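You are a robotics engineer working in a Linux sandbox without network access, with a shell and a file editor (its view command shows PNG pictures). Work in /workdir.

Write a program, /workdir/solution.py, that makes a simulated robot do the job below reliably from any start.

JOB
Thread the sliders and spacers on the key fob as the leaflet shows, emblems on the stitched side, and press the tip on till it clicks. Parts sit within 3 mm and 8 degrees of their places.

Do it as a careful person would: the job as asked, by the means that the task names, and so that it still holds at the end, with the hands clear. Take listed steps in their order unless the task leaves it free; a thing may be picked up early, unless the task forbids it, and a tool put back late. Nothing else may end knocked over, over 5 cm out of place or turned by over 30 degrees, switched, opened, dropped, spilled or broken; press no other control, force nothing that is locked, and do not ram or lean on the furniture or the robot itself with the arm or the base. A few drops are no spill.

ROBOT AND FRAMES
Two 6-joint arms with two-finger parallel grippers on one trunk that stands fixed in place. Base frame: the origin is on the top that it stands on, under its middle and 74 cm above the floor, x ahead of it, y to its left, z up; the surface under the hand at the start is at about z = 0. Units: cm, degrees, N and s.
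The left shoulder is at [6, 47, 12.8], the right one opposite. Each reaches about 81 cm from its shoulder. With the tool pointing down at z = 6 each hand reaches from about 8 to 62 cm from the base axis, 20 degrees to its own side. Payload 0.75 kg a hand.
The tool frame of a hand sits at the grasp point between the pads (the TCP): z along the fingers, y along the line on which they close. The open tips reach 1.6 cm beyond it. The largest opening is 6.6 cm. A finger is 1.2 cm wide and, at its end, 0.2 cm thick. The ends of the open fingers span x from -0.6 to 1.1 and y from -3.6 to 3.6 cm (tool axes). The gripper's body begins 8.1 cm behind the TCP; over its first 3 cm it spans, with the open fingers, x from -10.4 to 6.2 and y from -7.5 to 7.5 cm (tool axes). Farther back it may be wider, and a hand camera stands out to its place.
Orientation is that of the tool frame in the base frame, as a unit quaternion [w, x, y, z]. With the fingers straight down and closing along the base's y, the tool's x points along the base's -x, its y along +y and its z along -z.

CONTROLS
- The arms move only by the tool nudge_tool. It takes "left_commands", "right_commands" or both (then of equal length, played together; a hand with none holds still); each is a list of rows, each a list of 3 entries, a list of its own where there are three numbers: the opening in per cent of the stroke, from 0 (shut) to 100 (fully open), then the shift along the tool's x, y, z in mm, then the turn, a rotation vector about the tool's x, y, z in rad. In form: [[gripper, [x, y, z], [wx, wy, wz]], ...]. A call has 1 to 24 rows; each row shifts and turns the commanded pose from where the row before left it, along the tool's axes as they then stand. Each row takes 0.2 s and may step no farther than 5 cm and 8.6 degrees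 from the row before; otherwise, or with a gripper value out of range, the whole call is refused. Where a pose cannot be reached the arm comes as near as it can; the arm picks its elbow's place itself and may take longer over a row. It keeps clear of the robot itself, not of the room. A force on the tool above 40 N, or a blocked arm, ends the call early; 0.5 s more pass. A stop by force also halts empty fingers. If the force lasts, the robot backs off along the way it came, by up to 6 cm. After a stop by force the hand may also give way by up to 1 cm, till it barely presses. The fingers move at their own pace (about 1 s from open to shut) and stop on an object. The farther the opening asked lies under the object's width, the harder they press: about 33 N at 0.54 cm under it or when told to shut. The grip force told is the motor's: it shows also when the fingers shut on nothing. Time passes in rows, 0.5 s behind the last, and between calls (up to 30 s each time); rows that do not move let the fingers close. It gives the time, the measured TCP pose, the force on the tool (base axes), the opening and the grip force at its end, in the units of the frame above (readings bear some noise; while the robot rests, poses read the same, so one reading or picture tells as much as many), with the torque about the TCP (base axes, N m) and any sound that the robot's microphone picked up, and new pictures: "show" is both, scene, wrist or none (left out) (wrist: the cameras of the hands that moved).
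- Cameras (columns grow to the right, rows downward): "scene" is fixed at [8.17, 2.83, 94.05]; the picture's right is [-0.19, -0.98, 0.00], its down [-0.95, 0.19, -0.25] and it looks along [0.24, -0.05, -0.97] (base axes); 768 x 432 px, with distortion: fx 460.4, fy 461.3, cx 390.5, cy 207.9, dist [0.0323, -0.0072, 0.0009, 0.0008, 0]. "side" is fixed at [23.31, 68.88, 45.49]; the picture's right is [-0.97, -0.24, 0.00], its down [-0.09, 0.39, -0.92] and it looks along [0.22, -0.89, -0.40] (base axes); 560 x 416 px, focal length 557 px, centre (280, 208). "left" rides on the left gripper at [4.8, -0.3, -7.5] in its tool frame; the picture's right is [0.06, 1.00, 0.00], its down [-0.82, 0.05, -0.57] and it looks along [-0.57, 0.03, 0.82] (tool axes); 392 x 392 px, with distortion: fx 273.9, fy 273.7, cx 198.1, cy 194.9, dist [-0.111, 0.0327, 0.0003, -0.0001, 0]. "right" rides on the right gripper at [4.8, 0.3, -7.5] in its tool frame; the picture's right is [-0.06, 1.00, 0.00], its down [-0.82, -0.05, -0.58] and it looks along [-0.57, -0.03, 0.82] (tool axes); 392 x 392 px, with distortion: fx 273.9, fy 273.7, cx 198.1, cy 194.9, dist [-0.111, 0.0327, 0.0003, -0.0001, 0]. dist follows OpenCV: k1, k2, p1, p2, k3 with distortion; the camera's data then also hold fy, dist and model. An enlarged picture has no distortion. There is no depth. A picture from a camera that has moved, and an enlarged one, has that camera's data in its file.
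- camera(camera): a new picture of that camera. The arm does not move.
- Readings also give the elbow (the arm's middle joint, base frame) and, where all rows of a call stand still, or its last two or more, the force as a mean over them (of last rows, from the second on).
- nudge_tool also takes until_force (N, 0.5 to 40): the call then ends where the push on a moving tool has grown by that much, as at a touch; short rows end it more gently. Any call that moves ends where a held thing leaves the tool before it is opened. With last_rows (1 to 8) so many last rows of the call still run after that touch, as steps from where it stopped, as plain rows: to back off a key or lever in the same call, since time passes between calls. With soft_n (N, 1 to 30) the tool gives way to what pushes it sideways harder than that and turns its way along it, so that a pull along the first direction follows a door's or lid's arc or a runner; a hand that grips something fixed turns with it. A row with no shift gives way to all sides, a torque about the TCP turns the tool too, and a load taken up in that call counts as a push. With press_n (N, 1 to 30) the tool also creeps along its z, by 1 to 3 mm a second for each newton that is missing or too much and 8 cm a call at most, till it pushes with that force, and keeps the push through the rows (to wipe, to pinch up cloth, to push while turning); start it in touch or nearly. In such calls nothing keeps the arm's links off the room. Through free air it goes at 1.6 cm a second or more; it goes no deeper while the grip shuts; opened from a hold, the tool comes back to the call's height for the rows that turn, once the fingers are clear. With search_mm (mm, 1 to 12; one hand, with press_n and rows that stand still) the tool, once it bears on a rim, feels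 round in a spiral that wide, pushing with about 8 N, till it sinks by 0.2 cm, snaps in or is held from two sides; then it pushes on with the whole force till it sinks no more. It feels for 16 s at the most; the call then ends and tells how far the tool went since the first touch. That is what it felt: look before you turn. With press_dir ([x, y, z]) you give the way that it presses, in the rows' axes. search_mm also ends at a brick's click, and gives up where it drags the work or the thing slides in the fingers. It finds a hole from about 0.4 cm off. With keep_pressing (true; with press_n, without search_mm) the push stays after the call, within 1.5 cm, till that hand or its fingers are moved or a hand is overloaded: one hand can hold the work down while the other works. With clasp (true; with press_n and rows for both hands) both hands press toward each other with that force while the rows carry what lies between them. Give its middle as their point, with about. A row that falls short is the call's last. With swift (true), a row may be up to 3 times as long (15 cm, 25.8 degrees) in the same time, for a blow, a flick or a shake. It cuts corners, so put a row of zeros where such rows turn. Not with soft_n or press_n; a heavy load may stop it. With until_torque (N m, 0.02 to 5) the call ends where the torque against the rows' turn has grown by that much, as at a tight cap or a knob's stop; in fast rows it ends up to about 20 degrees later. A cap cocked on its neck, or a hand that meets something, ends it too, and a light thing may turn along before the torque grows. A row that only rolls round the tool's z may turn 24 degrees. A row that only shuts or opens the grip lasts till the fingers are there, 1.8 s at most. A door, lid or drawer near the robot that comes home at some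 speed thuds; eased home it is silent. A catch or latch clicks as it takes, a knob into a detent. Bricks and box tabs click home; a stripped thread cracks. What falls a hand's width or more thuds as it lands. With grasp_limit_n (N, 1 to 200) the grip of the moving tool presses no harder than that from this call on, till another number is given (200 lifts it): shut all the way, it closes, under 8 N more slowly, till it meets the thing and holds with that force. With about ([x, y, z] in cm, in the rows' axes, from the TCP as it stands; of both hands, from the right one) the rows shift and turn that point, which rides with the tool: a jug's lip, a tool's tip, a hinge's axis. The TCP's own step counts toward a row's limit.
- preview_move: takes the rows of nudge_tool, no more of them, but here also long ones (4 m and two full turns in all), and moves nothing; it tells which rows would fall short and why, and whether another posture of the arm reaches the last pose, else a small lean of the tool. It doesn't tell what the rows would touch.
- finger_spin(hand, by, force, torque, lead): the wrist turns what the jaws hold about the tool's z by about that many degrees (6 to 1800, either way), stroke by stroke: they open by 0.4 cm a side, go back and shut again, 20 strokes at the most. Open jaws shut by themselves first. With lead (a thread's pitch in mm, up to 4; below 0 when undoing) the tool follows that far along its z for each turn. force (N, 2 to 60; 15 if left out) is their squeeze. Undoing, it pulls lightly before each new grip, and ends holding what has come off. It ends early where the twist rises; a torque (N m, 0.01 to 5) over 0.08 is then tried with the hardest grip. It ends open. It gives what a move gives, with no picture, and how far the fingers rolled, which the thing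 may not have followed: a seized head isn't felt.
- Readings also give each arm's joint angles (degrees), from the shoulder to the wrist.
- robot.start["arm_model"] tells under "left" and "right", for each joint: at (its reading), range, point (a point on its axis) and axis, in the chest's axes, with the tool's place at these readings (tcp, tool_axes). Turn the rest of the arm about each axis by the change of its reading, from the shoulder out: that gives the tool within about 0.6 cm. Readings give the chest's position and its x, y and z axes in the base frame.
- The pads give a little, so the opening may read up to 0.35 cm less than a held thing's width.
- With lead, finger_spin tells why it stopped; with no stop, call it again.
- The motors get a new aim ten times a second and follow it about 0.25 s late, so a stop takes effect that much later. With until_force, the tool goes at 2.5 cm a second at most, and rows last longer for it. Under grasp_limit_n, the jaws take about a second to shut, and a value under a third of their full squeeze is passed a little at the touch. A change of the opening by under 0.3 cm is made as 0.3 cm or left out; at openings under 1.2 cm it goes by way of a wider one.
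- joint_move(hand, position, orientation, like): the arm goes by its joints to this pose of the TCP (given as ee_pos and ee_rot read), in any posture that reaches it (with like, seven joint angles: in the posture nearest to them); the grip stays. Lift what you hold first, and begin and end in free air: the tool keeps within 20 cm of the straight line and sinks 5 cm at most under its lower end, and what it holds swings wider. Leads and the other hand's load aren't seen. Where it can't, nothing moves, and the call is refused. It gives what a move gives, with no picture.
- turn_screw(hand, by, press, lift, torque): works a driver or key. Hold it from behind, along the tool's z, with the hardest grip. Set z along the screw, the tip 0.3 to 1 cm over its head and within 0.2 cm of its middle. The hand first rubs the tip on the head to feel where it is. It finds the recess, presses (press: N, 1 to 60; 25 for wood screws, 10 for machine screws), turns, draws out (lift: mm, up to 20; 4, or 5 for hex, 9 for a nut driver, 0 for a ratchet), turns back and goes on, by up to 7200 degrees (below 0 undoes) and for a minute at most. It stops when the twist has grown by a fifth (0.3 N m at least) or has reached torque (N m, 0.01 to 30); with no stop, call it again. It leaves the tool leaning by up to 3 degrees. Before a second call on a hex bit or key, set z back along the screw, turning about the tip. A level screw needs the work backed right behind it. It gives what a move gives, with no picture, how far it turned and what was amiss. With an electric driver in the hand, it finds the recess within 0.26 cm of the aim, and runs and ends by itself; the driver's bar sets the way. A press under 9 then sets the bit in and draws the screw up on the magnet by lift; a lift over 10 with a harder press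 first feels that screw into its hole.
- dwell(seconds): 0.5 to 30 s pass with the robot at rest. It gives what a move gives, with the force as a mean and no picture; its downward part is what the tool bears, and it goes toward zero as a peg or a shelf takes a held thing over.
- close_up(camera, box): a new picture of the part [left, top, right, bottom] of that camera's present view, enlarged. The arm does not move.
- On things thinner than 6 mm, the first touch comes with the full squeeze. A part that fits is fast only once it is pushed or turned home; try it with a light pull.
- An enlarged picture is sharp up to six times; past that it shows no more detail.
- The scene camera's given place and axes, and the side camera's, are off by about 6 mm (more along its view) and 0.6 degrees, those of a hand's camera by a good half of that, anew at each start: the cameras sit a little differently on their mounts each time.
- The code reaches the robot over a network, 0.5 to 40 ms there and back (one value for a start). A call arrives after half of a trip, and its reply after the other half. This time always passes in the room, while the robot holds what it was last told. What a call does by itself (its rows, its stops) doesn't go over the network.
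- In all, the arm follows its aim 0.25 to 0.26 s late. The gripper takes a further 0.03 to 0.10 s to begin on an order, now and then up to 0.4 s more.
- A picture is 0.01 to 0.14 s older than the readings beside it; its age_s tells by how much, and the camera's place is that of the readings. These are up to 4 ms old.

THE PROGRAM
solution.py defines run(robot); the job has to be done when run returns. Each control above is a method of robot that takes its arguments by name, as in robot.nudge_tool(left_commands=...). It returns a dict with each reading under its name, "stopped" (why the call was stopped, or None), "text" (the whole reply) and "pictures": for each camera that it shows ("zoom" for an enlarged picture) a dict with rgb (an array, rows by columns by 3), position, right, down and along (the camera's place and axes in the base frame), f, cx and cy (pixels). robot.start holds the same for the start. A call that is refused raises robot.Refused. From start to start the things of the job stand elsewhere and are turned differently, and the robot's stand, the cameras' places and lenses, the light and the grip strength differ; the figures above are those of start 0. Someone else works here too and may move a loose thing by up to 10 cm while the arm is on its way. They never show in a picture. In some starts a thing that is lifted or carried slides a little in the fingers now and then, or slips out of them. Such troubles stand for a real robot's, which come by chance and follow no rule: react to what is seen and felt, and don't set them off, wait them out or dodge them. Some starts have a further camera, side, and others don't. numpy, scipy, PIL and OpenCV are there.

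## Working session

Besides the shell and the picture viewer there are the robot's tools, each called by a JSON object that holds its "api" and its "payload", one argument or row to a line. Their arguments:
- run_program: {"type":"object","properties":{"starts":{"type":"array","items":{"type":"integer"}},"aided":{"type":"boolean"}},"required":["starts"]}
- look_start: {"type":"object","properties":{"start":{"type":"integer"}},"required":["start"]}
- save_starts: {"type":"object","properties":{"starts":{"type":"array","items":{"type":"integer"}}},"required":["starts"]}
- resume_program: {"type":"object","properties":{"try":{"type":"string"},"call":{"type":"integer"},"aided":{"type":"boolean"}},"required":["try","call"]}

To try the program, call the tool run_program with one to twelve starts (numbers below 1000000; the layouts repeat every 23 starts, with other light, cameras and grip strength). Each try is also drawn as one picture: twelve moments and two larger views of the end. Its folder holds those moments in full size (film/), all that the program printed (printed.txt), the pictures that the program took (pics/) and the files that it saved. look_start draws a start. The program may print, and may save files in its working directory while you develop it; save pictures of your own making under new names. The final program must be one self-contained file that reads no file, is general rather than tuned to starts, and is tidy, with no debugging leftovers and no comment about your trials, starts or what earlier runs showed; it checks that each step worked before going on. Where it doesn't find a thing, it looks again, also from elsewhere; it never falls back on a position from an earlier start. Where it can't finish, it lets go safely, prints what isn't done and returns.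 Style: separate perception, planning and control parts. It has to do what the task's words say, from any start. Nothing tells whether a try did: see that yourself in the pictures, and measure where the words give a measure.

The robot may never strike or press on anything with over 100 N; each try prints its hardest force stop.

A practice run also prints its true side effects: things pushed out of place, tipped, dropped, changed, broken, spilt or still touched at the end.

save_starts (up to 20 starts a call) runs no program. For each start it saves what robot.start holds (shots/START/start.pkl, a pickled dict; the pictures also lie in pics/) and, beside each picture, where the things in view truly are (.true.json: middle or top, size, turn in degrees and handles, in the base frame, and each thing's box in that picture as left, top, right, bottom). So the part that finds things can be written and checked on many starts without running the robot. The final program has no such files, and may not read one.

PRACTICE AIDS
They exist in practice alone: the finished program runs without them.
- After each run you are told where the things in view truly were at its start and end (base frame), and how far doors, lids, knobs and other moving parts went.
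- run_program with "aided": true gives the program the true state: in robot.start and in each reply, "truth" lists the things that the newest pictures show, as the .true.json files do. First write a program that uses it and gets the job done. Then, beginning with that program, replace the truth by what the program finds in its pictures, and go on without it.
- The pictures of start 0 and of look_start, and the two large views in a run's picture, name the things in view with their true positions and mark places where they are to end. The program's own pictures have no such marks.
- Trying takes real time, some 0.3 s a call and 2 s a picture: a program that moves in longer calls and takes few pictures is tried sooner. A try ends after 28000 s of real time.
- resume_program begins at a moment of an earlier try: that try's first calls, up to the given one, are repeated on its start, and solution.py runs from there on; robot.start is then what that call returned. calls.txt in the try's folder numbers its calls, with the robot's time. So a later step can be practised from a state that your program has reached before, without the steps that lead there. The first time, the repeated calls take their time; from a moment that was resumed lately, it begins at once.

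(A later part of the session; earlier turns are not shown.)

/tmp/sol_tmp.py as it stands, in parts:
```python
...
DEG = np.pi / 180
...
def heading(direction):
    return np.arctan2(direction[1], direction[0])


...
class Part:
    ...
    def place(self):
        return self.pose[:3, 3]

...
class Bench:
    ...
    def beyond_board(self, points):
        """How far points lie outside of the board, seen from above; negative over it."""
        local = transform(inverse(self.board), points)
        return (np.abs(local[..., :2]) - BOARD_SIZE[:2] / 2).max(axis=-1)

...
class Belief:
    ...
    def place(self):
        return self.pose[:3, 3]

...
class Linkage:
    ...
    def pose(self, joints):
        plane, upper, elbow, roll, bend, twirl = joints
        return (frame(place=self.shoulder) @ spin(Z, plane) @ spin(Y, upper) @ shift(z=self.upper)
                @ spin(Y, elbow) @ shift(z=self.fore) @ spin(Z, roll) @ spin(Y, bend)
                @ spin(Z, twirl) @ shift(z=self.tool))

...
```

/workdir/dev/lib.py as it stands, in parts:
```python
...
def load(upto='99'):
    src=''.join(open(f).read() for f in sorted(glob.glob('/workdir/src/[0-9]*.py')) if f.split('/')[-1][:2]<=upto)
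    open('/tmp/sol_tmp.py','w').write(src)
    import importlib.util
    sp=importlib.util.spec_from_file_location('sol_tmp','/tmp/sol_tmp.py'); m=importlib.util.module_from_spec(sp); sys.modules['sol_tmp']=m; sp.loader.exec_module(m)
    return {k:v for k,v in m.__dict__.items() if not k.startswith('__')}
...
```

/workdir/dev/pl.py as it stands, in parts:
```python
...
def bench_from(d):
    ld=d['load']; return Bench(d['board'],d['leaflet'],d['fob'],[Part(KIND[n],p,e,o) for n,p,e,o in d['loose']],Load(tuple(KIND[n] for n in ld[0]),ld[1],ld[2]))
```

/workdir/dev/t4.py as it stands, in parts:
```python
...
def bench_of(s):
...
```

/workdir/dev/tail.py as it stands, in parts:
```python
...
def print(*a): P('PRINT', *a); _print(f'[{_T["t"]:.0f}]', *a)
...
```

```bash
cd /workdir; cat src/50_control.py src/55_threading.py
```

```text
# ======================================================================== control

ROUGH, FINE = np.eye(3) / 0.4, np.eye(3) / 0.13


class Drive:
    """Plays rows on one arm or both, passes the readings on to both, and counts the clicks."""

    def __init__(self, robot):
        self.robot, self.clicks = robot, 0
        self.arms = {name: Arm(self, name) for name in (LEFT, RIGHT)}

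    def send(self, aims):
        """Plays the aims, which are given by arm."""
        rows = {name: [row for aim in aims[name] for row in self.arms[name].rows(aim)]
                for name in aims}
        count = max(map(len, rows.values()))
        for name in rows:
            rows[name] += self.arms[name].rows(self.arms[name].aim) * (count - len(rows[name]))
        for first in range(0, count, 24):
            stop = self.call({f"{name}_commands": rows[name][first:first + 24] for name in rows})
            if stop:
                for name in rows:
                    self.arms[name].forget_aim()
                raise Trouble(f"a move ended early ({stop})")

    def call(self, commands):
        """Plays the rows of one call, and tells what stopped them, if anything did."""
        try:
            reply = self.robot.nudge_tool(**commands)
        except self.robot.Refused as refusal:
            return str(refusal)
        self.clicks += "snap" in reply["text"] or "click" in reply["text"]
        for arm in self.arms.values():
            arm.note(reply)
        return reply["stopped"]


class Arm:
    """Brings the readings of one arm to given poses, in spite of sag and friction.

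    Friction keeps a joint from following a share of what it is asked, up to its trail. Its sag
    changes slowly, and is learnt from where it comes to rest. Its stiffness is in N cm/rad.
    """
    STICK = np.array([0.75, 0.97, 0.85, 0.77, 0.75, 0.55])
    TRAIL = np.array([0.16, 0.68, 0.45, 0.19, 0.24, 0.21]) * DEG
    STIFFNESS = np.array([4300, 26500, 22700, 7800, 3700, 1040])

    def __init__(self, drive, name):
        self.drive, self.name = drive, name
        self.linkage = Linkage(drive.robot.start, name)
        self.note(drive.robot.start)
        self.aim, self.sag, self.grip = self.reading, np.zeros(6), 100.0

    def note(self, reply):
        turn = Rotation.from_quat(np.roll(reply[f"{self.name}_ee_rot"], -1)).as_matrix()
        self.reading = frame(turn, reply[f"{self.name}_ee_pos"])
        self.opening = reply[f"{self.name}_opening"]
        self.force = np.array(reply[f"{self.name}_force"])

    def forget_aim(self):
        self.aim = self.linkage.pose(self.joints - self.sag)

    @property
    def joints(self):
        return self.linkage.joints(self.reading)

    @property
    def pad_slopes(self):
        """How the pad moves with each joint."""
        to_pad = lever(self.reading[:3, 3], transform(self.reading, PAD))
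        return (to_pad @ self.linkage.jacobian(self.joints))[:3]

    def rest(self, joints, aim):
        """Where joints come to rest that are drawn toward these aims."""
        goal = aim + self.sag
        return goal - np.clip(self.STICK * (goal - joints), -self.TRAIL, self.TRAIL)

    def rows(self, aim):
        """The rows that lead on to an aim, which is then taken as commanded."""
        start, twist = self.aim, twist_between(self.aim, aim)
        count = int(max(np.divide(gap(start, aim), (4.8, 8.2 * DEG)))) + 1
        rows = []
        for share in np.arange(1, count + 1) / count:
            following = nudged(start, share * twist)
            step = inverse(self.aim) @ following
            rows.append([self.grip, (10 * step[:3, 3]).tolist(), rotation_vector(step[:3, :3]).tolist()])
            self.aim = following
        return rows

    def send(self, aims):
        self.drive.send({self.name: aims})

    def play(self, aims):
        """Plays the aims in free air, and learns the sag from the outcome."""
        start = expected = self.joints
        for aim in self.linkage.joints(np.array(aims)):
            expected = self.rest(expected, aim)
        self.send(aims)
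        self.sag += np.clip(np.abs(expected - start) / DEG, 0.2, 0.8) * (self.joints - expected)

    def follow(self, readings):
        """Goes through these readings, with each joint aimed ahead by its trail."""
        path = self.linkage.joints(np.array(readings))
        steps = np.diff(path, axis=0, prepend=[self.joints])
        leads = np.clip(steps * self.STICK / (1 - self.STICK), -self.TRAIL, self.TRAIL)
        self.play([self.linkage.pose(joints) for joints in path + leads - self.sag])

    def miss(self, target):
        return transform(target, PAD) - transform(self.reading, PAD)

    def trim(self, target, weights):
        """Shifts the aim so as to bring the pad to its target. Turns are too coarse for that."""
        joints, aim = self.joints, self.linkage.joints(self.aim)
        to_joints = np.linalg.inv(self.linkage.jacobian(joints))[:, :3]
        to_pad, way = self.pad_slopes, self.miss(target)

        def misses(step):
            moved = to_pad @ (self.rest(joints, aim + to_joints @ step) - joints)
            return np.r_[weights @ (moved - way), 0.03 * np.linalg.norm(weights, 2) * step]

        self.play([shift(*least_squares(misses, way, diff_step=0.05).x) @ self.aim])

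    def advance(self, way):
        """Shifts the aim slowly. While the joints keep their sense, the pad goes just as far."""
        shares = np.linspace(0, 1, int(np.linalg.norm(way) / 0.25) + 2)[1:]
        self.send([shift(*share * way) @ self.aim for share in shares])

    def relax(self):
        """Aims at where the arm is, which would else creep on toward its old aim."""
        self.send([self.linkage.pose(self.joints - self.sag)])

    def pushing(self, aim, force):
        """What to aim for instead so that the pad, where it is, exerts this force."""
        return self.linkage.pose(self.linkage.joints(aim) + force @ self.pad_slopes / self.STIFFNESS)

        self.grip = float(np.clip(100 * opening / STROKE, 0, 100))
        self.send([self.aim] * 2)


class Hand:
    """An arm with its camera, which moves and looks in the frame of the bench."""

    def __init__(self, robot, arm):
        self.robot, self.arm, self.name = robot, arm, arm.name
        self.calibration = Calibration(arm.linkage, arm.reading)
        self.lens = View.of(robot.start["pictures"][self.name])
        self.mount = inverse(arm.reading) @ self.lens.pose
        self.grey = np.ones(3)
        self.part = self.held = self.grasp = None

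    @property
    def pose(self):
        return self.calibration.true_pose(self.arm.reading)

    @property
    def fingers(self):
        return finger_solids(self.pose, self.arm.opening)

    def look(self, points):
        """An enlarged view of these points."""
        whole = View(self.lens.rgb, self.pose @ self.mount, self.lens.focal, self.lens.centre)
        pixels = np.clip(whole.project(points), 0, whole.size)
        half = int(np.clip(np.ptp(pixels, axis=0).max() / 2, whole.size[0] / 12, whole.size[0] / 2))
        centre = np.clip((pixels.min(axis=0) + pixels.max(axis=0)) / 2, half, whole.size - half)
        box = [int(side) for side in (*centre - half, *centre + half)]
        view = View.of(self.robot.close_up(camera=self.name, box=box)["pictures"]["zoom"])
        self.calibration.move_on(self.arm.reading)
        return self.placed(view)

    def placed(self, view):
        return View(view.rgb, self.pose @ self.mount, view.focal, view.centre)

    def in_tool(self, view):
        return View(view.rgb, self.mount, view.focal, view.centre)

    def learn_mount(self):
        """Finds how the camera sits on the hand from where it sees the fingers."""
        self.arm.set_grip(4.1)
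        view = self.look(transform(self.pose, box_corners((1.5, 3.4, 0), PAD - Z)))
        found = find_fingers(self.in_tool(view), self.arm.opening)
        if found.share > 0.75:
            self.mount = inverse(found.pose) @ self.mount
        return found.share > 0.75

    def look_at_part(self, view):
        """Finds how the part sits between the fingers, where it may have slipped."""
        if self.holds(self.grasp.width):
            fingers = finger_solids(np.eye(4), self.arm.opening)
            for slip in (0.1, 1.0):
                held = self.held.loosened(slip * np.array([0.3, 0.1, 0.3, 0.03, 0.15, 0.03]), PAD)
                found = track(self.in_tool(view), self.part.kind.model, held, fingers)
                if found.share > 0.75 and held.surprise(found) < 16:
                    break
            if found.share > 0.5:
                self.held = held.updated(found)
                return
        raise Trouble(f"the {self.part.kind.name} is not in the hand as it should be")

    def follow(self, poses):
        self.arm.follow([self.calibration.reading_for(pose) for pose in poses])

    def move(self, pose, step=0.8):
        """Goes straight to a pose."""
        start = self.pose
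        count = int(max(np.divide(gap(start, pose), (step, 4 * DEG)))) + 1
        twist = twist_between(start, pose)
        self.follow([nudged(start, twist * (i + 1) / count) for i in range(count)])

    def settle(self, pose, weights=FINE, tries=3):
        """Shifts the hand till its pad is where this pose has it. Weights are inverse tolerances."""
        target = self.calibration.reading_for(pose)
        for _ in range(tries):
            if np.linalg.norm(weights @ self.arm.miss(target)) > 1:
                self.arm.trim(target, weights)

    def go(self, pose, weights=FINE):
        self.move(pose)
        self.settle(pose, weights)

    def close(self, width):
        """Shuts the fingers, and tells whether they hold something this wide."""
        self.arm.set_grip(0)
        return self.holds(width)

    def holds(self, width):
        return width - 0.45 < self.arm.opening < width + 0.2

    def release(self, opening):
        self.arm.set_grip(opening)
        self.part = None
        self.move(shift(z=HOVER) @ self.pose)


class Overhead:
    """The scene camera, whose pose is set right by the board that it first sees."""

    def __init__(self, robot):
        self.robot = robot
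        self.lens = View.of(robot.start["pictures"]["scene"])
        self.pose = None

    def look(self, box):
        view = View.of(self.robot.close_up(camera="scene", box=box)["pictures"]["zoom"])
        return view if self.pose is None else View(view.rgb, self.pose, view.focal, view.centre)

    def survey(self, bench):
        """Finds the board and the leaflet, and gives a sharp view of all about the board."""
        overview = self.look([0, 0, *self.lens.size.tolist()])
        board = find_large(overview, BOARD, shift(35, 0, BOARD_TOP / 2), 36, 22)
        if board.share < 0.3:
            raise Trouble("the board is not in sight")
        lens = View(self.lens.rgb, overview.pose, self.lens.focal, self.lens.centre)
        boxes = tile_boxes(lens, work_area(board.pose), 5)
        view = stitched(overview, [self.look(box) for box in boxes])
        if self.pose is None:
            view, bench.board = levelled(view, refit_board(view, board.pose).pose)
            self.pose = overview.pose = view.pose
        else:
            bench.board = fit(view, BOARD.fine, seated(BOARD, board.pose), FLAT_DOUBT, 0.8).pose
        guess = shift(bench.board[0, 3] + 20, bench.board[1, 3])
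        bench.leaflet = find_large(overview, LEAFLET, guess, 30, 20).pose
        return view


class Threader:
    """Threads what the right hand holds on the fob that the left hand holds up.

    The depth of a part tells how far the strap has entered it, and is negative before that.
    """
    RUN_UP = 3.0
    ASIDE = [(0, 0.02), (0, 0.02), (0, 0.12), (0, -0.1), (0.12, 0), (-0.12, 0)]

    def __init__(self, left, right, bench):
        self.left, self.right, self.bench = left, right, bench
        self.holder = self.belief = None
        self.expect(bench.fob)

    @property
    def fob(self):
        """The belief in the fob's pose, which follows the left hand."""
        pose = self.left.pose @ inverse(self.holder) @ self.belief.pose
        return Belief(pose, self.belief.spread)

    @property
    def rise(self):
        """The angle at which the strap rises toward its end."""
        return -np.arcsin(self.fob.pose[2, 0])

    @property
    def mouth(self):
        """The pose of the held part's mouth in the tool frame."""
        return self.right.held.pose @ shift(self.right.part.kind.length / 2)

    @property
    def offset(self):
        """The depth of the held part, and how far its mouth is beside the strap and above it."""
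        return (inverse(self.fob.pose) @ self.right.pose @ self.mouth)[:3, 3]

    def tool(self, depth):
        return self.fob.pose @ shift(depth) @ inverse(self.mouth)

    def believe(self, fob):
        self.holder, self.belief = self.left.pose, fob

    def expect(self, pose):
        """Takes the fob to be at this pose, from which it may have turned between the fingers."""
        pad = transform(self.left.pose, PAD)
        self.believe(Belief(pose, covariance(np.repeat([0.1, 0.03], 3), pad, pose[:3, 3])))

    def find_fob(self, view, covers, doubt):
        """Finds the fob, which may seem to be off by so many cm, or by more if it has slipped."""
        if not self.left.holds(HEAD_WIDTH):
            raise Trouble("the fob is no longer held")
        covers = [*covers, *self.right.fingers, *self.left.fingers]
        for doubt in (doubt, 0.6):
            fob = self.fob.loosened(doubt * np.repeat([1, 0.06], 3), self.fob.place)
            found = track(view, self.bench.load.fob, fob, covers)
            if found.share > 0.7 and fob.surprise(found) < 20:
                break
        if found.share < 0.55:
            raise Trouble("the fob is not where it was")
        self.believe(fob.updated(found))
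        return covers

    def look_along(self, hand, doubt):
        """Looks at the whole fob with an empty hand or the one that holds it."""
        view = hand.look(transform(self.fob.pose, FOB_SURROUNDINGS))
        return view, self.find_fob(view, [], doubt)

    def look(self, doubt=0.06):
        """Looks at the held part and the fob together."""
        right = self.right
        view = right.look(np.vstack([transform(self.fob.pose, box_corners((8, 2, 0.8), 7.5 * X)),
                                     transform(right.pose, box_corners(1.4, PAD))]))
        right.look_at_part(view)
        self.find_fob(view, [right.part.kind.shape.solid.at(right.pose @ right.held.pose)], doubt)

    def advance(self, depth, aside=(0, 0)):
        """Moves on to a depth. Of a small miss across the strap, half is put down to chance."""
        way = (depth, *aside) - self.offset
        way[1:] -= np.clip(way[1:], -0.1, 0.1) / 2
        self.right.arm.advance(self.fob.pose[:3, :3] @ way)
        self.bench.load = self.bench.load.pushed(self.offset[0])

    def line_up(self, aside):
        """Brings the mouth up to the strap's end, and tells whether it faces that."""
        self.right.move(self.tool(-self.RUN_UP + 0.6))
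        for depths in ((-1.9, -1.45), (-0.85, -0.3)):
            for depth in depths:
                self.advance(depth, aside)
            self.look()
        return np.abs(self.offset[1:] - aside).max() < 0.17

    def enter(self, aside):
        """Moves the part over the strap's end, and tells whether that went in.

        A part that has caught the tapered end may need a firmer push. The tip always does.
        """
        enough = 0.18 if self.right.part.kind is SILVER else 0.45
        self.advance(0.15, aside)
        for _ in range(3):
            self.advance(0.75, np.array(aside) / 2)
            self.look(0.1)
            depth, *across = self.offset
            if depth < 0.12 or np.abs(across).max() > 0.25:
                break
            if depth > enough:
                return True
        return False

    def back_off(self):
        """Draws the hand back along the strap, clear of its end."""
        way = (self.RUN_UP + self.offset[0]) * self.fob.pose[:3, 0]
        self.right.move(shift(*-way) @ self.right.pose, 0.5)

    def put_on(self):
        self.look(0.35)
        for aside in self.ASIDE:
            if self.line_up(aside) and self.enter(aside):
                return
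            self.back_off()
            self.look(0.15)
        raise Trouble(f"the {self.right.part.kind.name} does not go on the strap")

    def slide_on(self):
        depth = self.right.part.kind.length + BARE_END
        for _ in range(3):
            if self.offset[0] < depth - 0.1:
                self.advance(depth, self.offset[1:])

    def press_on(self, clicks):
        """Presses the tip and the fob together, harder and harder, till there is another click."""
        drive, along = self.left.arm.drive, self.fob.pose[:3, 0]
        aims = {name: arm.aim for name, arm in drive.arms.items()}

        def press(forces):
            drive.send({name: [drive.arms[name].pushing(aims[name], sense * force * along)
                               for force in forces] for name, sense in ((LEFT, -1), (RIGHT, 1))})

        force = 0
        while force < 18 and drive.clicks == clicks:
            force += 2
            press((force - 1, force))
        press(np.linspace(force, 2, force // 2 + 1))
        if drive.clicks == clicks:
            raise Trouble("the tip does not click")

    def check(self, load):
        """Looks at the fob from above, to see that it bears this load."""
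        self.bench.load = load
        view, covers = self.look_along(self.right, 0.2)
        self.bench.load, pose = read_load(view, load.variants[:2], self.fob.pose, covers, 1.0)
        self.believe(Belief(pose, self.fob.spread))
        if self.bench.load.kinds != load.kinds:
            raise Trouble(f"the {load.kinds[-1].name} is not on the strap")
        self.find_fob(view, [], 0.1)

    def thread(self):
        right, kind, clicks = self.right, self.right.part.kind, self.right.arm.drive.clicks
        try:
            self.put_on()
            if kind is SILVER:
                self.press_on(clicks)
            else:
                self.slide_on()
        except Trouble:
            if right.holds(WIDTH):
                self.back_off()
            raise
        load = Load((*self.bench.load.kinds, kind), self.offset[0] - kind.length,
                    0.25 * (kind is BRASS))
        right.release(WIDTH + 1.0)
        self.check(load)
```

```bash
cd /workdir; cat src/60_job.py; cat dev/tail.py dev/pl.py dev/lib.py
```

```text
# ======================================================================== the job

SURE = 0.25
STEPS, SETBACKS = 40, 10


class Job:
    def __init__(self, robot):
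        self.hands = {name: Hand(robot, arm) for name, arm in Drive(robot).arms.items()}
        self.overhead = Overhead(robot)
        self.bench = Bench()
        linkages = {name: hand.arm.linkage for name, hand in self.hands.items()}
        self.planner = Planner(linkages, self.bench)
        self.calibrated = set()
        self.threader = None

    @property
    def remaining(self):
        return LEAFLET_ORDER[len(self.bench.load.kinds):]

    @property
    def missing(self):
        known = Counter(part.kind for part in self.bench.loose)
        return list((Counter(self.remaining) - known).elements())

    def other(self, hand):
        return self.hands[LEFT if hand.name == RIGHT else RIGHT]

    # ---- getting about

    def travel(self, hand, pose, opening=None):
        other = self.other(hand)
        tall = self.planner.tall(*arm_solids(other.arm.linkage, other.pose, other.arm.opening))
        path = self.planner.route(hand.name, hand.pose, pose, opening or hand.arm.opening, tall)
        if gap(hand.pose, path[0])[0] > 0.5:
            hand.move(path[0], 1.2)
        if opening:
            hand.arm.grip = 100 * opening / STROKE
        hand.follow(path[1:] or path)
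        hand.go(pose, ROUGH)

    def park(self, hand):
        if gap(hand.pose, PARKED[hand.name])[0] > 5:
            self.travel(hand, PARKED[hand.name])

    def use(self, name):
        """Gives a hand, calibrated if the fob is known, with the other one out of its way."""
        hand = self.hands[name]
        if not self.threader:
            self.park(self.other(hand))
        if name not in self.calibrated and self.bench.fob is not None:
            self.calibrate(hand)
        return hand

    def hover(self, name, point, distance, closings):
        """Gives a hand once its camera looks down at a point, or None if it cannot."""
        pose = self.planner.vantage(name, point, distance, closings)
        if pose is None:
            return None
        hand = self.use(name)
        self.travel(hand, pose, STROKE)
        return hand

    # ---- looking

    def survey(self):
        """Finds all things anew, with the hands out of the way."""
        self.clear_hands()
        bench = self.bench
        view = self.overhead.survey(bench)
        fob = find_fob(view, bench)
        if fob.share < 0.45:
            bench.fob = self.search_fob()
            fob = find_fob(view, bench)
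        if fob.share > 0.35:
            bench.load, bench.fob = read_load(view, bench.load.variants, fob.pose, (), 1.6)
        if not self.remaining:
            return
        covers = [LEAFLET.solid.at(bench.leaflet), FOB.solid.at(bench.fob)]
        found = find_parts(view, bench, work_area(bench.board), self.remaining, covers,
                           FLAT_DOUBT, board_colour(view, bench))
        for part, known in itertools.product(found, bench.loose):
            if part.kind is known.kind and agrees(part.kind, part.pose, known.pose):
                part.weigh(np.sign(part.pose[:3, 2] @ known.pose[:3, 2]) * known.evidence)
        bench.loose = found

    def look_around(self, spots, radius):
        """Views from the hands of the surroundings of spots, which are given on the board."""
        for spot in transform(self.bench.board, raised(spots, BOARD_TOP / 2)):
            hand = self.hover(LEFT if spot[1] > 0 else RIGHT, spot, 1.4 * radius, [Y, -Y, X, -X])
            if hand:
                area = raised(rectangle(2 * radius, 2 * radius), 0) + spot
                yield hand, hand.look(area), area

    def search_fob(self):
        self.bench.fob = None
        for _, view, _ in self.look_around([(0, 0), (0, -14), (0, 14)], 16):
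            fob = find_fob(view, self.bench)
            if fob.share > 0.55:
                return fob.pose
        raise Trouble("the fob is not in sight")

    def search_parts(self):
        """Looks for the missing parts with the hands' cameras, and tells whether all were found."""
        bench = self.bench
        spots = [(x, y) for y in (-28, -14, 0, 14, 28) for x in (-12, 1, 14)]
        for hand, view, area in self.look_around(spots, 9):
            covers = hand.fingers + self.planner.obstacles(BOARD_TOP) + self.planner.tall()
            doubt = 2 * hand.calibration.doubt(area.mean(axis=0)) + FLAT_DOUBT
            for part in find_parts(view, bench, area, self.missing, covers, doubt, hand.grey):
                part.pose, part.doubt = seated(part.kind.shape, part.pose), 1.0
                bench.loose.append(part)
            if not self.missing:
                return True
        return False

    def calibrate(self, hand):
        """Finds how a hand lies off its readings from a look at the fob."""
        bench = self.bench
        across = unit(np.cross(Z, bench.fob[:3, 0]))
        middle = transform(bench.fob, FOB_LENGTH / 2 * X)
        pose = self.planner.vantage(hand.name, middle, 13, [across, -across])
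        if pose is None:
            raise Trouble(f"the {hand.name} hand cannot get over the fob")
        self.travel(hand, pose, STROKE)
        view = hand.look(bench.board_solid.corners)
        found = find_bench(view, bench, hand.fingers)
        if judge(view, bench.load.fob.fine, found.pose, hand.fingers).share < 0.7:
            raise Trouble(f"the {hand.name} camera does not find the fob")
        hand.calibration.learn(found, bench.fob, covariance(RESTING + [0.1, 0.1, 0, 0, 0, 0.01]))
        hand.grey = board_colour(hand.placed(view), bench)
        self.calibrated.add(hand.name)

    def look_at(self, hand, part):
        """Looks at a loose part from close by, and tells whether it lay as it was thought to."""
        bench, kind = self.bench, part.kind
        doubt = np.hypot(hand.calibration.doubt(part.place), [part.doubt] * 2 + [0] * 4)
        reach = float(np.clip(3 * doubt[:3].max(), 1.4, 2.0))
        view = hand.look(transform(frame(hand.pose[:3, :3], part.place), box_corners(reach + 1.2)))
        covers = hand.fingers + self.planner.obstacles(BOARD_TOP, [part])
        seen = sight(view, bench, part.place, reach, [kind], covers,
                     2 * doubt + [1, 1, 0, 0, 0, 0.3], hand.grey, part.pose).get(kind)
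        if seen is None or seen.merit < LEAST_MERIT:
            raise Trouble(f"the {kind.name} is not where it was")
        pose = kind.alike(seen.part.pose, part.pose)
        unmoved = (agrees(kind, pose, part.pose)
                   and gap(pose, part.pose)[0] < 3 * np.linalg.norm(doubt[:3]))
        hiding = with_board(covers, bench, kind.shape, pose)
        found = fit(view, kind.shape.fine, pose, np.repeat([0.6, 0.15], 3), 0.1, hiding)
        if not unmoved:
            part.pose, part.evidence, part.doubt = seated(kind.shape, found.pose), 0.0, 2.0
        part.weigh(emblem_evidence(view, kind, found.pose, hiding))
        found.pose = kind.alike(found.pose, part.pose)
        spread = covariance((LEANING if leans(part.pose) else RESTING)
                            + part.doubt * np.array([1, 1, 0, 0, 0, 0.5]))
        part.pose = seated(kind.shape, hand.calibration.learn(found, part.pose, spread))
        part.doubt = 0.12
        return unmoved

    def inspect(self, part):
        """Looks at a slider from several sides, till it is sure which way its emblem faces."""
        for closing in (Y, X, -X, -Y):
            hand = self.hover(RIGHT, part.place, 5, [closing])
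            if hand:
                self.look_at(hand, part)
            if part.evidence >= SURE:
                return
        part.evidence = SURE

    def look_at_fob(self, hand):
        bench = self.bench
        view = hand.look(transform(bench.fob, FOB_SURROUNDINGS))
        head, origin = transform(bench.fob, [HEAD.corners.mean(axis=0), 0 * X])
        spread = covariance([0.1, 0.1, 0.03, 0.006, 0.006, 0.015], head, origin)
        for scale in (1.5, 2.3):
            doubt = scale * hand.calibration.doubt(head) + np.repeat([0.2, 0], 3)
            seeming = Belief(bench.fob, spread).loosened(doubt, head)
            found = track(view, bench.load.fob, seeming, hand.fingers)
            if found.share > 0.75:
                break
        if found.share < 0.6:
            raise Trouble("the fob is not where it was")
        bench.fob = hand.calibration.learn(found, bench.fob, spread)

    # ---- handling parts

    def approach(self, grasp, part):
        """Looks at a part from above a grasp, and tells whether that, moved with it, still suits."""
        hand = self.use(grasp.hand)
        self.travel(hand, shift(z=HOVER) @ grasp.pose, grasp.opening)
        before = part.pose
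        unmoved = self.look_at(hand, part)
        grasp.pose = part.pose @ inverse(part.kind.alike(before, part.pose)) @ grasp.pose
        return unmoved and part.pose[:3, 2] @ before[:3, 2] > 0

    def take(self, grasp, part):
        hand = self.hands[grasp.hand]
        hand.go(shift(z=1.5) @ grasp.pose)
        hand.go(grasp.pose)
        held = inverse(hand.pose) @ part.pose
        if not hand.close(grasp.width):
            hand.release(grasp.opening)
            raise Trouble(f"the {part.kind.name} was not grasped")
        held[1, 3] = 0
        hand.part, hand.grasp = part, grasp
        hand.held = Belief(held, covariance([0.15, 0.05, 0.15, 0.03, 0.08, 0.03]))
        self.bench.loose.remove(part)
        hand.move(shift(z=HOVER) @ hand.pose)

    def set_down(self, hand, pose):
        """Brings what a hand holds down to the board, with the tool at this pose."""
        if np.greater(gap(shift(z=LIFT) @ pose, hand.pose), (1.5, 8 * DEG)).any():
            self.travel(hand, shift(z=1.5) @ pose)
        hand.go(shift(z=0.4) @ pose)
        hand.move(shift(z=-0.1) @ pose, 0.25)

    def lay_out(self, move):
        part, grasp, planner = move.part, move.grasp, self.planner
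        if not self.approach(grasp, part):
            return
        hand = self.hands[grasp.hand]
        self.take(grasp, part)
        hand.look_at_part(hand.look(transform(hand.pose, box_corners(1.8, PAD))))
        move = planner.placement(part, grasp, hand.held.pose, planner.holding_solids()) or move
        self.set_down(hand, move.release)
        part.pose, part.doubt = move.rest, 0.4
        self.bench.loose.append(part)
        hand.release(grasp.width + 1.0)
        self.look_at(hand, part)

    def thread(self):
        hand = self.hands[RIGHT]
        forward = inverse(frame(DOWN) @ spin(Y, -THREADING_LEANS[1]))
        hand.held.pose = hand.part.kind.alike(hand.held.pose, forward)
        self.travel(hand, self.threader.tool(-Threader.RUN_UP))
        self.threader.thread()

    # ---- handling the fob

    def hold_fob(self):
        bench, hand = self.bench, self.use(LEFT)
        grasp = self.planner.fob_grasp(bench.fob, self.planner.obstacles(BOARD_TOP, fob=False))
        if grasp is None:
            raise Trouble("the fob's head is out of reach")
        held = grasp.relative_to(bench.fob)
        self.travel(hand, shift(z=HOVER) @ grasp.pose, grasp.opening)
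        for rise in (1.5, 0):
            self.look_at_fob(hand)
            hand.go(shift(z=rise) @ bench.fob @ inverse(held))
        if not hand.close(HEAD_WIDTH):
            hand.release(grasp.opening)
            raise Trouble("the fob was not grasped")
        hand.grasp, grasp.pose = grasp, hand.pose
        self.threader = Threader(hand, self.hands[RIGHT], bench)
        hand.go(shift(z=LIFT) @ hand.pose, ROUGH)
        hand.arm.relax()
        self.threader.look_along(hand, 0.15)

    def free_fob(self, place=None):
        """Lays the fob down at a place or where it lay, and elsewhere if something is under it."""
        if not self.threader:
            return
        self.park(self.hands[RIGHT])
        bench, hand, threader = self.bench, self.hands[LEFT], self.threader
        places = [bench.fob if place is None else place]
        tool = inverse(hand.grasp.relative_to(bench.fob))
        try:
            while hand.holds(HEAD_WIDTH):
                self.set_down(hand, places[-1] @ tool)
                threader.expect(hand.pose @ inverse(tool))
                threader.look_along(hand, 0.1)
                if threader.rise < 2.5 * DEG or len(places) == 3:
                    bench.fob = flat_on_board(threader.fob.pose)
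                    return
                places.append(self.planner.fob_place(places))
            raise Trouble("the fob is no longer held")
        finally:
            self.threader = None
            hand.release(HEAD_WIDTH + 1.2)

    def move_fob(self):
        place = self.planner.fob_place([self.bench.fob])
        self.hold_fob()
        self.free_fob(place)
        self.survey()

    def clear_hands(self):
        """Puts back what the hands hold, and takes them out of the way."""
        for hand in self.hands.values():
            if hand.part:
                if hand.holds(hand.grasp.width):
                    self.set_down(hand, hand.grasp.pose)
                hand.release(hand.grasp.opening)
        self.free_fob()
        for name in (RIGHT, LEFT):
            self.park(self.hands[name])

    # ---- the order of the work

    def prepare(self):
        """Takes a step toward having all parts ready for the right hand; False if they are."""
        bench, planner = self.bench, self.planner
        holding = planner.holding_solids()
        awkward = planner.in_the_lane(bench.fob) + [
            part for part in bench.loose if not planner.threading_grasp(part, holding)]
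        unsure = [part for part in bench.loose
                  if part.kind.figure is not None and part.evidence < SURE]
        cramped = not self.threader and planner.station_cost(bench.fob, []) > 1.5
        if not (self.missing or awkward or unsure or cramped):
            return False
        if self.threader:
            self.free_fob()
        elif self.missing:
            if not self.search_parts():
                name = self.missing[0].name
                self.move_fob()
                raise Trouble(f"the {name} is not in sight")
        elif cramped and planner.fob_grasp(bench.fob, planner.obstacles(BOARD_TOP, fob=False)):
            self.move_fob()
        elif awkward:
            move = next(filter(None, map(planner.move, awkward)), None)
            if move is None:
                self.move_fob()
                raise Trouble(f"the {awkward[0].kind.name} cannot be grasped")
            self.lay_out(move)
        elif unsure:
            self.inspect(unsure[0])
        else:
            raise Trouble("the fob's head is out of reach")
        return True

    def thread_next(self):
        if self.threader and abs(self.threader.rise) > 4 * DEG:
            self.free_fob()
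        if not self.threader:
            if RIGHT not in self.calibrated:
                self.use(RIGHT)
            self.hold_fob()
        holding = self.planner.holding_solids()
        grasps = {part: self.planner.threading_grasp(part, holding)
                  for part in self.bench.loose if part.kind is self.remaining[0]}
        part = min(grasps, key=lambda part: grasps[part].cost if grasps[part] else np.inf)
        if grasps[part] and self.approach(grasps[part], part):
            if part.kind.figure is None or part.evidence >= SURE:
                self.take(grasps[part], part)
                self.thread()

    def attempt(self):
        """Looks at how things stand and goes on from there. Tells whether the job was seen done."""
        self.survey()
        if not self.remaining:
            return True
        for _ in range(STEPS):
            if self.remaining and not self.prepare():
                self.thread_next()
        return False

    def give_up(self):
        try:
            self.clear_hands()
        except Trouble:
            for hand in self.hands.values():
                hand.arm.set_grip(STROKE)
        print("Not done:", ", ".join(kind.name for kind in self.remaining) or "the last check")

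    def run(self):
        for hand in self.hands.values():
            hand.learn_mount()
        most, setbacks = 0, 0
        while setbacks < SETBACKS:
            try:
                if self.attempt():
                    print("Done: all parts are on the fob, and the tip has clicked.")
                    return
            except Trouble as trouble:
                print(f"Looking again, as {trouble}.")
            count = len(self.bench.load.kinds)
            most, setbacks = max(most, count), 0 if count > most else setbacks + 1
        self.give_up()


def run(robot):
    Job(robot).run()


# ---------------- dev logging
import pickle, traceback, time as _time, copy as _copy
np.set_printoptions(precision=2, suppress=True, linewidth=200)
LOG = dict(moves=[], looks=[], events=[], fits=[])
_T = dict(t=0.0, job=None, calls=0)
def P(*a):
    s = ' '.join(str(x) for x in a); LOG['events'].append((_T['t'], len(LOG['looks']), s))
    with open('events.txt', 'a') as f: f.write(f"[{_T['t']:.0f} L{len(LOG['looks'])} c{_T['calls']}] {s}\n")
class Spy:
    def __init__(s, r): s.r = r; s.start = r.start; s.Refused = r.Refused; s.truth = r.start.get('truth')
    def __getattr__(s, n):
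        f = getattr(s.r, n)
        def g(**k):
            r = f(**k); _T['calls'] += 1
            if 'time' in r: _T['t'] = r['time']; s.last = r
            if r.get('truth'): s.truth = r['truth']
            if r.get('stopped'): P('STOPPED', r['stopped'])
            if 'time' in r:
                for l in r['text'].split('\n'):
                    if any(w in l for w in ('click', 'thud', 'sound', 'heard', 'short', 'crack', 'clear')): P('TEXT', l[:200])
            return r
        return g
def _wrap(cls, name, before=None, after=None):
    f = getattr(cls, name) if isinstance(cls, type) else cls[name]
    def g(*a, **k):
        c = before(*a, **k) if before else None
        r = f(*a, **k)
        if after: after(r, c, *a, **k)
        return r
    if isinstance(cls, type): setattr(cls, name, g)
    else: cls[name] = g
def _tw(t): return f"{t[:3]} {(t[3:]/DEG).round(1)}"
def _send0(s, aims, **k): return s.joints, s.linkage.joints(s.aim), s.sag.copy()
def _send1(r, c, s, aims, **k):
    L = s.drive.robot.last
    LOG['moves'].append(dict(h=s.name, t=_T['t'], q0=c[0], a0=c[1], s0=c[2], path=np.array(aims), q1=s.joints, a1=s.linkage.joints(s.aim), F=L[s.name+'_force'], op=s.opening, ff=L[s.name+'_finger_force'], tag=_T.get('tag')))
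_wrap(Arm, 'send', _send0, _send1)
def _settle1(r, n, s, pose, weights=FINE, tries=3):
    if weights is not ROUGH: P('   settle', s.name[0], len(LOG['moves']) - n, 'tries', -s.arm.miss(s.calibration.reading_for(pose)))
_wrap(Hand, 'settle', lambda *a, **k: len(LOG['moves']), _settle1)
def _look1(v, c, s, *a, **k):
    LOG['looks'].append(dict(h=s.name, view=View(v.rgb, v.pose, v.focal, v.centre), reading=s.arm.reading, mount=s.mount, op=s.arm.opening, truth=s.robot.truth, bench=_copy.deepcopy(_dump_bench()), draw=[], tag=_T.get('tag'), held=s.held and s.held.pose, strap=_T['job'].threader and _T['job'].threader.fob.pose, kind=s.part and s.part.kind.name, other=(_T['job'].other(s).pose, _T['job'].other(s).arm.opening), cal=(s.calibration.state.copy(), s.calibration.spread.copy())))
_wrap(Hand, 'look', None, _look1)
def _dump_bench():
    b = _T['job'].bench
    return dict(board=b.board, leaflet=b.leaflet, fob=b.fob, loose=[(p.kind.name, p.pose, p.evidence, p.doubt) for p in b.loose], load=([k.name for k in b.load.kinds], b.load.bare, b.load.gap))
def _note(view, edges, found, covers):
    l = outline(view, edges, found.pose, covers); LOG['looks'][-1]['draw'].append((l.pixels[l.weights > .2], found.share))
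def _track1(r, c, view, shape, belief, covers):
    _note(view, shape.fine, r, covers); LOG['looks'][-1].setdefault('fits', []).append((r.pose, r.information, r.share, belief.pose, belief.spread))
    P('   track', round(r.share, 2), 'len', round(r.length, 1), _tw(twist_between(np.eye(4), inverse(belief.pose) @ r.pose)), 'chi', round(belief.surprise(r), 1))
_wrap(globals(), 'track', None, _track1)
def _ff(r, c, view, op): _note(view, finger_shape(op).fine, r, ()); P('fingers', round(r.share, 2), r.pose[:3, 3])
_wrap(globals(), 'find_fingers', None, _ff)
def _fa(r, c, view, bench, covers): _note(view, bench.shape().fine, r, covers); P('bench from above', round(r.share, 2), _tw(twist_between(bench.fob, r.pose)))
_wrap(globals(), 'find_bench', None, _fa)
def _sight(r, c, view, bench, spot, reach, kinds, covers, doubt, grey, expected=None):
    if expected is None: return
    for k, s in r.items():
        _note(view, k.model.fine, Fit(s.part.pose, 0, s.share), covers)
        P('   sight', k.name, 'merit', round(s.merit, 1), 'share', round(s.share, 2), _tw(twist_between(expected, k.alike(s.part.pose, expected))), 'reach', round(reach, 1))
_wrap(globals(), 'sight', None, _sight)
_wrap(globals(), 'emblem_evidence', None, lambda r, c, v, k, *a: k.figure is not None and P('   emblem', round(r, 2)))
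def _learn1(r, c, s, found, believed, spread):
    P('   learn', s.linkage.hand[0], 'moved hand', _tw(s.error(s.reading) - c), 'thing', _tw(twist_between(believed, r)), 'err', _tw(s.error(s.reading)))
_wrap(Calibration, 'learn', lambda s, *a: s.error(s.reading), _learn1)
def _tag(n):
    def b(s, *a, **k):
        _T['tag'] = n; x = []
        for q in a:
            if isinstance(q, Move): x += [q.part.kind.name, q.grasp.hand, f'{lean_of(q.grasp.pose)/DEG:.0f}>{lean_of(q.release)/DEG:.0f}', q.part.place, q.rest[:3, 3]]
            if isinstance(q, Grasp): x += [q.hand, f'lean {lean_of(q.pose)/DEG:.0f} open {q.opening:.1f} cost {q.cost:.1f}']
            if isinstance(q, Part): x += [q.kind.name, q.place]
            if isinstance(q, Hand): x += [q.name]
        if n == 'free_fob' and not s.threader: return
        P(n.upper(), *x)
    return b
for _n in ('survey', 'calibrate', 'approach', 'take', 'lay_out', 'hold_fob', 'free_fob', 'thread', 'move_fob', 'search_parts', 'search_fob', 'inspect', 'set_down'):
    if _n != 'park': _wrap(Job, _n, _tag(_n))
def _survey1(r, c, s):
    P('  load', len(s.bench.load.kinds), 'fob', s.bench.fob[:3, 3], round(heading(s.bench.fob[:3, 0]) / DEG, 1), 'board', s.bench.board[:3, 3])
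    for p in s.bench.loose: P('  ', p.kind.name, p.place, 'up', p.pose[2, :3].round(1), 'ev', round(p.evidence, 2))
_wrap(Job, 'survey', None, _survey1)
def _rel(s):
    R = s.fob.pose[:3, :3].T
    return f"{_tw(twist_between(np.eye(4), inverse(s.fob.pose) @ s.right.pose @ s.mouth))} F {(R @ s.right.arm.force).round(0)} Fl {(R @ s.left.arm.force).round(0)}"
_wrap(Threader, 'look', None, lambda r, c, s, *a: P('  LOOK', _rel(s), 'fob z', round(s.fob.pose[2, 3], 2), 'tilt', (s.fob.pose[2, :2] / DEG).round(1), 'sd', np.sqrt(np.diag(s.fob.spread))[:3]))
_wrap(Threader, 'advance', lambda s, *a: s.left.pose[:3, 3], lambda r, c, s, depth, aside=(0, 0): P('  ADV', depth, np.round(aside, 2), '->', _rel(s), 'left moved', s.fob.pose[:3, :3].T @ (s.left.pose[:3, 3] - c)))
_wrap(Threader, 'back_off', lambda s: P('  BACK OFF'))
_wrap(Threader, 'check', lambda s, l: (_T.update(tag='check'), P('  CHECK', round(l.bare, 2))), lambda r, c, s, l: P('  CHECKED bare', round(s.bench.load.bare, 2), 'gap', round(s.bench.load.gap, 2), 'fob z', round(s.fob.pose[2, 3], 2)))
def _ml(r, c, view, load, pose, covers, reach):
    j = judge(view, r[0].fob.fine, r[1], covers); P('   load', len(load.kinds), 'bare', round(r[0].bare, 2), 'gap', round(r[0].gap, 2), 'merit', round(j.length * (j.share - 0.55), 1), 'share', round(j.share, 2), 'slid', round((inverse(pose) @ r[1])[0, 3], 2))
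_wrap(globals(), 'measure_load', None, _ml)
def _ov(v, c, s, b): LOG.setdefault('surveys', []).append(dict(view=(cv2.imencode('.png', v.rgb)[1], v.pose, v.focal, v.centre), bench=_copy.deepcopy(_dump_bench()), t=_T['t'], truth=s.robot.truth))
_wrap(Overhead, 'survey', None, _ov)
_wrap(globals(), 'find_fob', None, lambda r, c, *a: P('   find fob', round(r.share, 2)))
def _both(r, c, s, aims, **k):
    if len(aims) == 2:
        th = _T['job'].threader; R = th.fob.pose[:3, :3].T
        P('  PRESS', _rel(th), 'left pad', R @ transform(th.left.pose, PAD), 'aim off', *[R @ (a.aim[:3, 3] - a.reading[:3, 3]) for a in s.arms.values()])
_wrap(Drive, 'send', None, _both)
_wrap(Hand, 'close', None, lambda r, c, s, w, *a, **k: P('   close', round(w, 2), s.arm.opening, s.robot.last[s.name + '_finger_force']))
_print = print
def print(*a): P('PRINT', *a); _print(f'[{_T["t"]:.0f}]', *a)
def run(robot):
    robot = Spy(robot); t0 = _time.time()
    job = _T['job'] = Job(robot)
    try: job.run()
    except Exception: P(traceback.format_exc()); print(traceback.format_exc()[-400:])
    print('threaded', len(job.bench.load.kinds), 'sim', _T['t'], 'cpu', round(_time.process_time()), 'real', round(_time.time() - t0), 'looks', len(LOG['looks']), 'calls', _T['calls'])
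    for l in LOG['looks']: v = l['view']; l['view'] = (v.rgb, v.pose, v.focal, v.centre)
    pickle.dump(LOG, open('log.pkl', 'wb'))
import sys,glob,pickle,time; sys.path.insert(0,'/workdir/dev')
from lib import *; G=load('40'); globals().update(G)
KIND={k.name:k for k in LEAFLET_ORDER}
st=pickle.load(open('/workdir/shots/0/start.pkl','rb')); LK={h:Linkage(st,h) for h in (LEFT,RIGHT)}
def bench_from(d):
    ld=d['load']; return Bench(d['board'],d['leaflet'],d['fob'],[Part(KIND[n],p,e,o) for n,p,e,o in d['loose']],Load(tuple(KIND[n] for n in ld[0]),ld[1],ld[2]))
import sys,glob; sys.path.insert(0,'/workdir')
import numpy as np
np.set_printoptions(precision=3,suppress=True,linewidth=200)
def load(upto='99'):
    src=''.join(open(f).read() for f in sorted(glob.glob('/workdir/src/[0-9]*.py')) if f.split('/')[-1][:2]<=upto)
    open('/tmp/sol_tmp.py','w').write(src)
    import importlib.util
    sp=importlib.util.spec_from_file_location('sol_tmp','/tmp/sol_tmp.py'); m=importlib.util.module_from_spec(sp); sys.modules['sol_tmp']=m; sp.loader.exec_module(m)
    return {k:v for k,v in m.__dict__.items() if not k.startswith('__')}
def draw(G,view,items,point=None,radius=2.2,px=300,covers=(),text=None):
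    import cv2
    if point is None: point=items[0][1][:3,3]
    v=view.around(point,radius,px/2/radius)
    im=v.rgb[...,::-1].astype(np.float32)/255
    im=np.ascontiguousarray((np.clip(im/np.percentile(im,99.5),0,1)**.7*255).astype(np.uint8))
    for e,T in items:
        l=G['outline'](v,e,T,covers)
        for q,w in zip(l.pixels,l.weights):
            if w>0.2: cv2.circle(im,(int(round(q[0])),int(round(q[1]))),0 if px<260 else 1,(0,255,0) ,-1)
    if text: cv2.putText(im,text,(2,12),0,.42,(255,255,0),1)
    return im
```

```bash
cd /workdir/dev; cat t4.py | head -40; cat > g18.py <<'E'
from pl import *
L=pickle.load(open('/workdir/runs/020_start248/log.pkl','rb'))
b=bench_from(L['looks'][25]['bench'])
pickle.dump(L['looks'][25]['bench'],open('b18.pkl','wb'))
print('board',b.board[:3,3],heading(b.board[:3,0])/DEG,'leaflet',b.leaflet[:3,3],heading(b.leaflet[:3,0])/DEG)
for p in b.loose: print(p.kind.name,p.place,p.pose[2,:3].round(1),round(float(b.beyond_board(p.place)),2))
E
OMP_NUM_THREADS=1 python3 g18.py; ls /workdir/shots | tr '\n' ' '
```

```text
from lib import *
G=load('40'); globals().update(G)
import pickle,json,time,kin
def bench_of(s):
    tr=json.load(open(f'shots/{s}/pics/000_scene.true.json'))['things']; b=Bench(); K={k.name.split()[0]:k for k in LEAFLET_ORDER}
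    for t in tr:
        n=t['name']
        if 'board' in n: b.board=upright(t['centre'],(t['yaw']+90)*DEG)
        elif 'leaflet' in n: b.leaflet=upright(np.r_[t['centre'][:2],0],(t['yaw']+90)*DEG)@shift(-9.65)
        elif 'slider key' in n: b.fob=upright(np.r_[t['centre'][:2],1.95],t['yaw']*DEG)@shift(-8.9)
        elif 'duster' not in n and n.split()[0] in K:
            k=K[n.split()[0]]; h=np.ptp(t['foot_top_z']); T=upright(t['centre'],t['yaw']*DEG)
            if k is SILVER: T=T@spin(Z,np.pi)
            elif t['tilt']>80: T=T@(spin(X,np.pi/2) if h>2 else spin(Y,np.pi/2))
            elif t['tilt']>5: T=T@spin(X,t['tilt']*DEG)
            T[2,3]+=t['foot_top_z'][0]-transform(T,k.shape.corners)[:,2].min()
            b.loose.append(Part(k,T))
    return b
if __name__=='__main__':
  st=pickle.load(open('shots/0/start.pkl','rb')); L={h:Linkage(st,h) for h in (LEFT,RIGHT)}
  for h in L: print(L[h].joints(kin.pose(st,h))/DEG, st[h+'_joint angles'],gap(L[h].pose(L[h].joints(kin.pose(st,h))),kin.pose(st,h)))
  for s in [int(a) for a in sys.argv[1:]] or range(23):
    b=bench_of(s); P=Planner(L,b); t0=time.time(); hold=P.holding_solids(); g=P.fob_grasp(b.fob,P.obstacles(BOARD_TOP,fob=False)); out=[]
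    tc=hand_costs(L[RIGHT],P.threading_poses(b.fob),3.3,BOARD_TOP,[],P.tall(*hold))
    for it in range(30):
        todo=[p for p in b.loose if p in P.in_the_lane(b.fob) or not P.threading_grasp(p,hold)]
        if not todo: break
        m=P.move(todo[0])
        if m is None: out.append('NONE '+todo[0].kind.name+str(todo[0].place)); b.loose.remove(todo[0]); continue
        out.append(f"{m.part.kind.name[:3]}:{m.grasp.hand[0]}{lean_of(m.grasp.pose)/DEG:.0f}>{lean_of(m.release)/DEG:.0f}({m.grasp.cost:.1f},{m.cost:.1f})"); m.part.pose=m.rest
    print(s,len(b.loose),'by',round(b.board[1,3]),'hold',g and round(g.cost,1),'thr',tc.max().round(1),' '.join(out),round(time.time()-t0,1))
board [35.41  -5.182  0.7  ] 1.0945419818433273 leaflet [ 53.107 -16.936   0.484] -1.675188367127708
blue slider [ 27.036 -12.381   1.951] [-0. -0.  1.] -5.49
brass spacer [50.333 -1.857  0.401] [-1. -0.  0.] 0.98
white slider [40.632 -5.6    1.953] [-0. -0.  1.] -8.79
brass spacer [46.128 -9.625  1.949] [-0.  0.  1.] -3.37
red slider [ 39.292 -12.077   1.95 ] [ 0. -0.  1.] -10.25
brass spacer [24.397 -8.486  1.946] [-0. -0.  1.] -2.93
yellow slider [ 48.343 -21.072   1.95 ] [-0. -0.  1.] -1.37
silver tip [ 29.232 -22.374   1.964] [-0.  0.  1.] -7.5
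brass spacer [ 26.907 -18.257   1.95 ] [-0.  0.  1.] -5.25
green slider [ 34.446 -20.203   1.953] [ 0. -0.  1.] -12.75
0 1 10 11 12 13 14 15 16 17 18 19 2 20 21 22 23 24 25 3 4 5 6 7 8 9 
```

```bash
cd /workdir; cat > dev/tablestats.py <<'E'
import sys; sys.path.insert(0,'/workdir/dev')
from t4 import *
for s in range(23):
    b=bench_of(s)
    off=[(p.kind.name,p.place.round(1),p.pose[2,:3].round(1),round(float(b.beyond_board(p.place)),1)) for p in b.loose if p.place[2]<1.3]
    print(s,'board',b.board[:2,3].round(1),round(heading(b.board[:3,0])/DEG),'leaf',b.leaflet[:2,3].round(1),off)
E
OMP_NUM_THREADS=1 python3 dev/tablestats.py
```

```text
0 board [35.5 -8.5] 0 leaf [55.2 -3.1] [('blue slider', array([ 51.1, -18.7,   0.6]), array([0., 0., 1.]), 1.6), ('brass spacer', array([ 50.9, -13.3,   0.4]), array([-1.,  0.,  0.]), 1.4)]
1 board [35.7  2.2] 0 leaf [56.2 -1.8] []
2 board [35.5  1.5] 0 leaf [56.2  0.2] [('white slider', array([51. ,  6.9,  1.1]), array([0., 1., 0.]), 1.5), ('brass spacer', array([50.6, -7.4,  0.6]), array([0., 0., 1.]), 1.1)]
3 board [35.5  1.5] 0 leaf [56.2  1.4] [('brass spacer', array([51.2,  2.5,  0.5]), array([0., 0., 1.]), 1.7)]
4 board [35.3  1.8] -2 leaf [56.3  0.1] [('white slider', array([51.3,  9.6,  1.2]), array([0., 1., 0.]), 1.7), ('red slider', array([51.4, 16.1,  0.7]), array([-1.,  0.,  0.]), 1.6)]
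5 board [35.5 -8.5] 0 leaf [57.3 -9.3] [('brass spacer', array([51.2, 11.3,  0.4]), array([-1.,  0.,  0.]), 1.7), ('brass spacer', array([50.6,  2.2,  0.6]), array([0., 0., 1.]), 1.1), ('yellow slider', array([ 51.2, -11.6,   0.6]), array([0., 0., 1.]), 1.7)]
6 board [34.2  7.6] -5 leaf [57.3  0.3] [('yellow slider', array([49.3, 10.6,  0.7]), array([-1.,  0.,  0.]), 0.8)]
7 board [33.8  2.2] -1 leaf [57.3 -1. ] []
8 board [35.   4.6] -2 leaf [52.6 13.5] []
9 board [35.6  5.3] 1 leaf [54.   3.9] [('brass spacer', array([50.8, 16. ,  0.4]), array([-1.,  0.,  0.]), 1.4)]
10 board [33.9 -2. ] -3 leaf [56.5 -2.1] []
11 board [35.5 -3.5] 0 leaf [56.   6.6] [('white slider', array([51.3, -8.3,  0.6]), array([0., 0., 1.]), 1.8), ('red slider', array([51.4,  2.1,  0.6]), array([0., 0., 1.]), 1.9)]
12 board [35.5  1.5] 0 leaf [54.9  5.3] [('brass spacer', array([51.1,  5.4,  0.5]), array([0., 0., 1.]), 1.6)]
13 board [35.5  1.5] 0 leaf [55.9 -5.4] [('brass spacer', array([ 50.7, -15.9,   1.2]), array([0. , 0.6, 0.8]), 1.2), ('red slider', array([ 51. , -12.6,   0.6]), array([0., 0., 1.]), 1.5)]
14 board [35.5  6.5] 0 leaf [55.9 10.6] [('brass spacer', array([51.3, -4.2,  0.6]), array([0., 0., 1.]), 1.8)]
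15 board [35.5 -8.5] 0 leaf [56.  -5.2] [('red slider', array([ 50.4, -29.4,   1.2]), array([0. , 0.8, 0.7]), 0.9)]
16 board [34.3 -1.1] -1 leaf [55.6 -9.5] []
17 board [34.4  1.8] -1 leaf [56.1 -9.2] [('brass spacer', array([51.4,  7.8,  0.6]), array([0., 0., 1.]), 2.9), ('yellow slider', array([49.3, -2.8,  0.6]), array([0., 0., 1.]), 1.0)]
18 board [35.3 -6.5] 1 leaf [ 52.9 -18.5] [('brass spacer', array([50.2, -3.3,  0.4]), array([-1.,  0.,  0.]), 1.0)]
19 board [34.7  9.9] 0 leaf [56.1  4.3] [('blue slider', array([51.5, -0.6,  0.6]), array([0., 0., 1.]), 2.8), ('white slider', array([49.9, 27.6,  1.2]), array([0., 1., 0.]), 1.2)]
20 board [34.3  7.8] -1 leaf [58.  10.7] [('red slider', array([ 51. , -12.9,   0.6]), array([0., 0., 1.]), 3.1)]
21 board [33.6  9.8] -6 leaf [56.2  6.8] []
22 board [35.6 12.5] 0 leaf [56.5 18. ] [('blue slider', array([50.7,  5.1,  0.6]), array([0., 0., 1.]), 1.1)]
```

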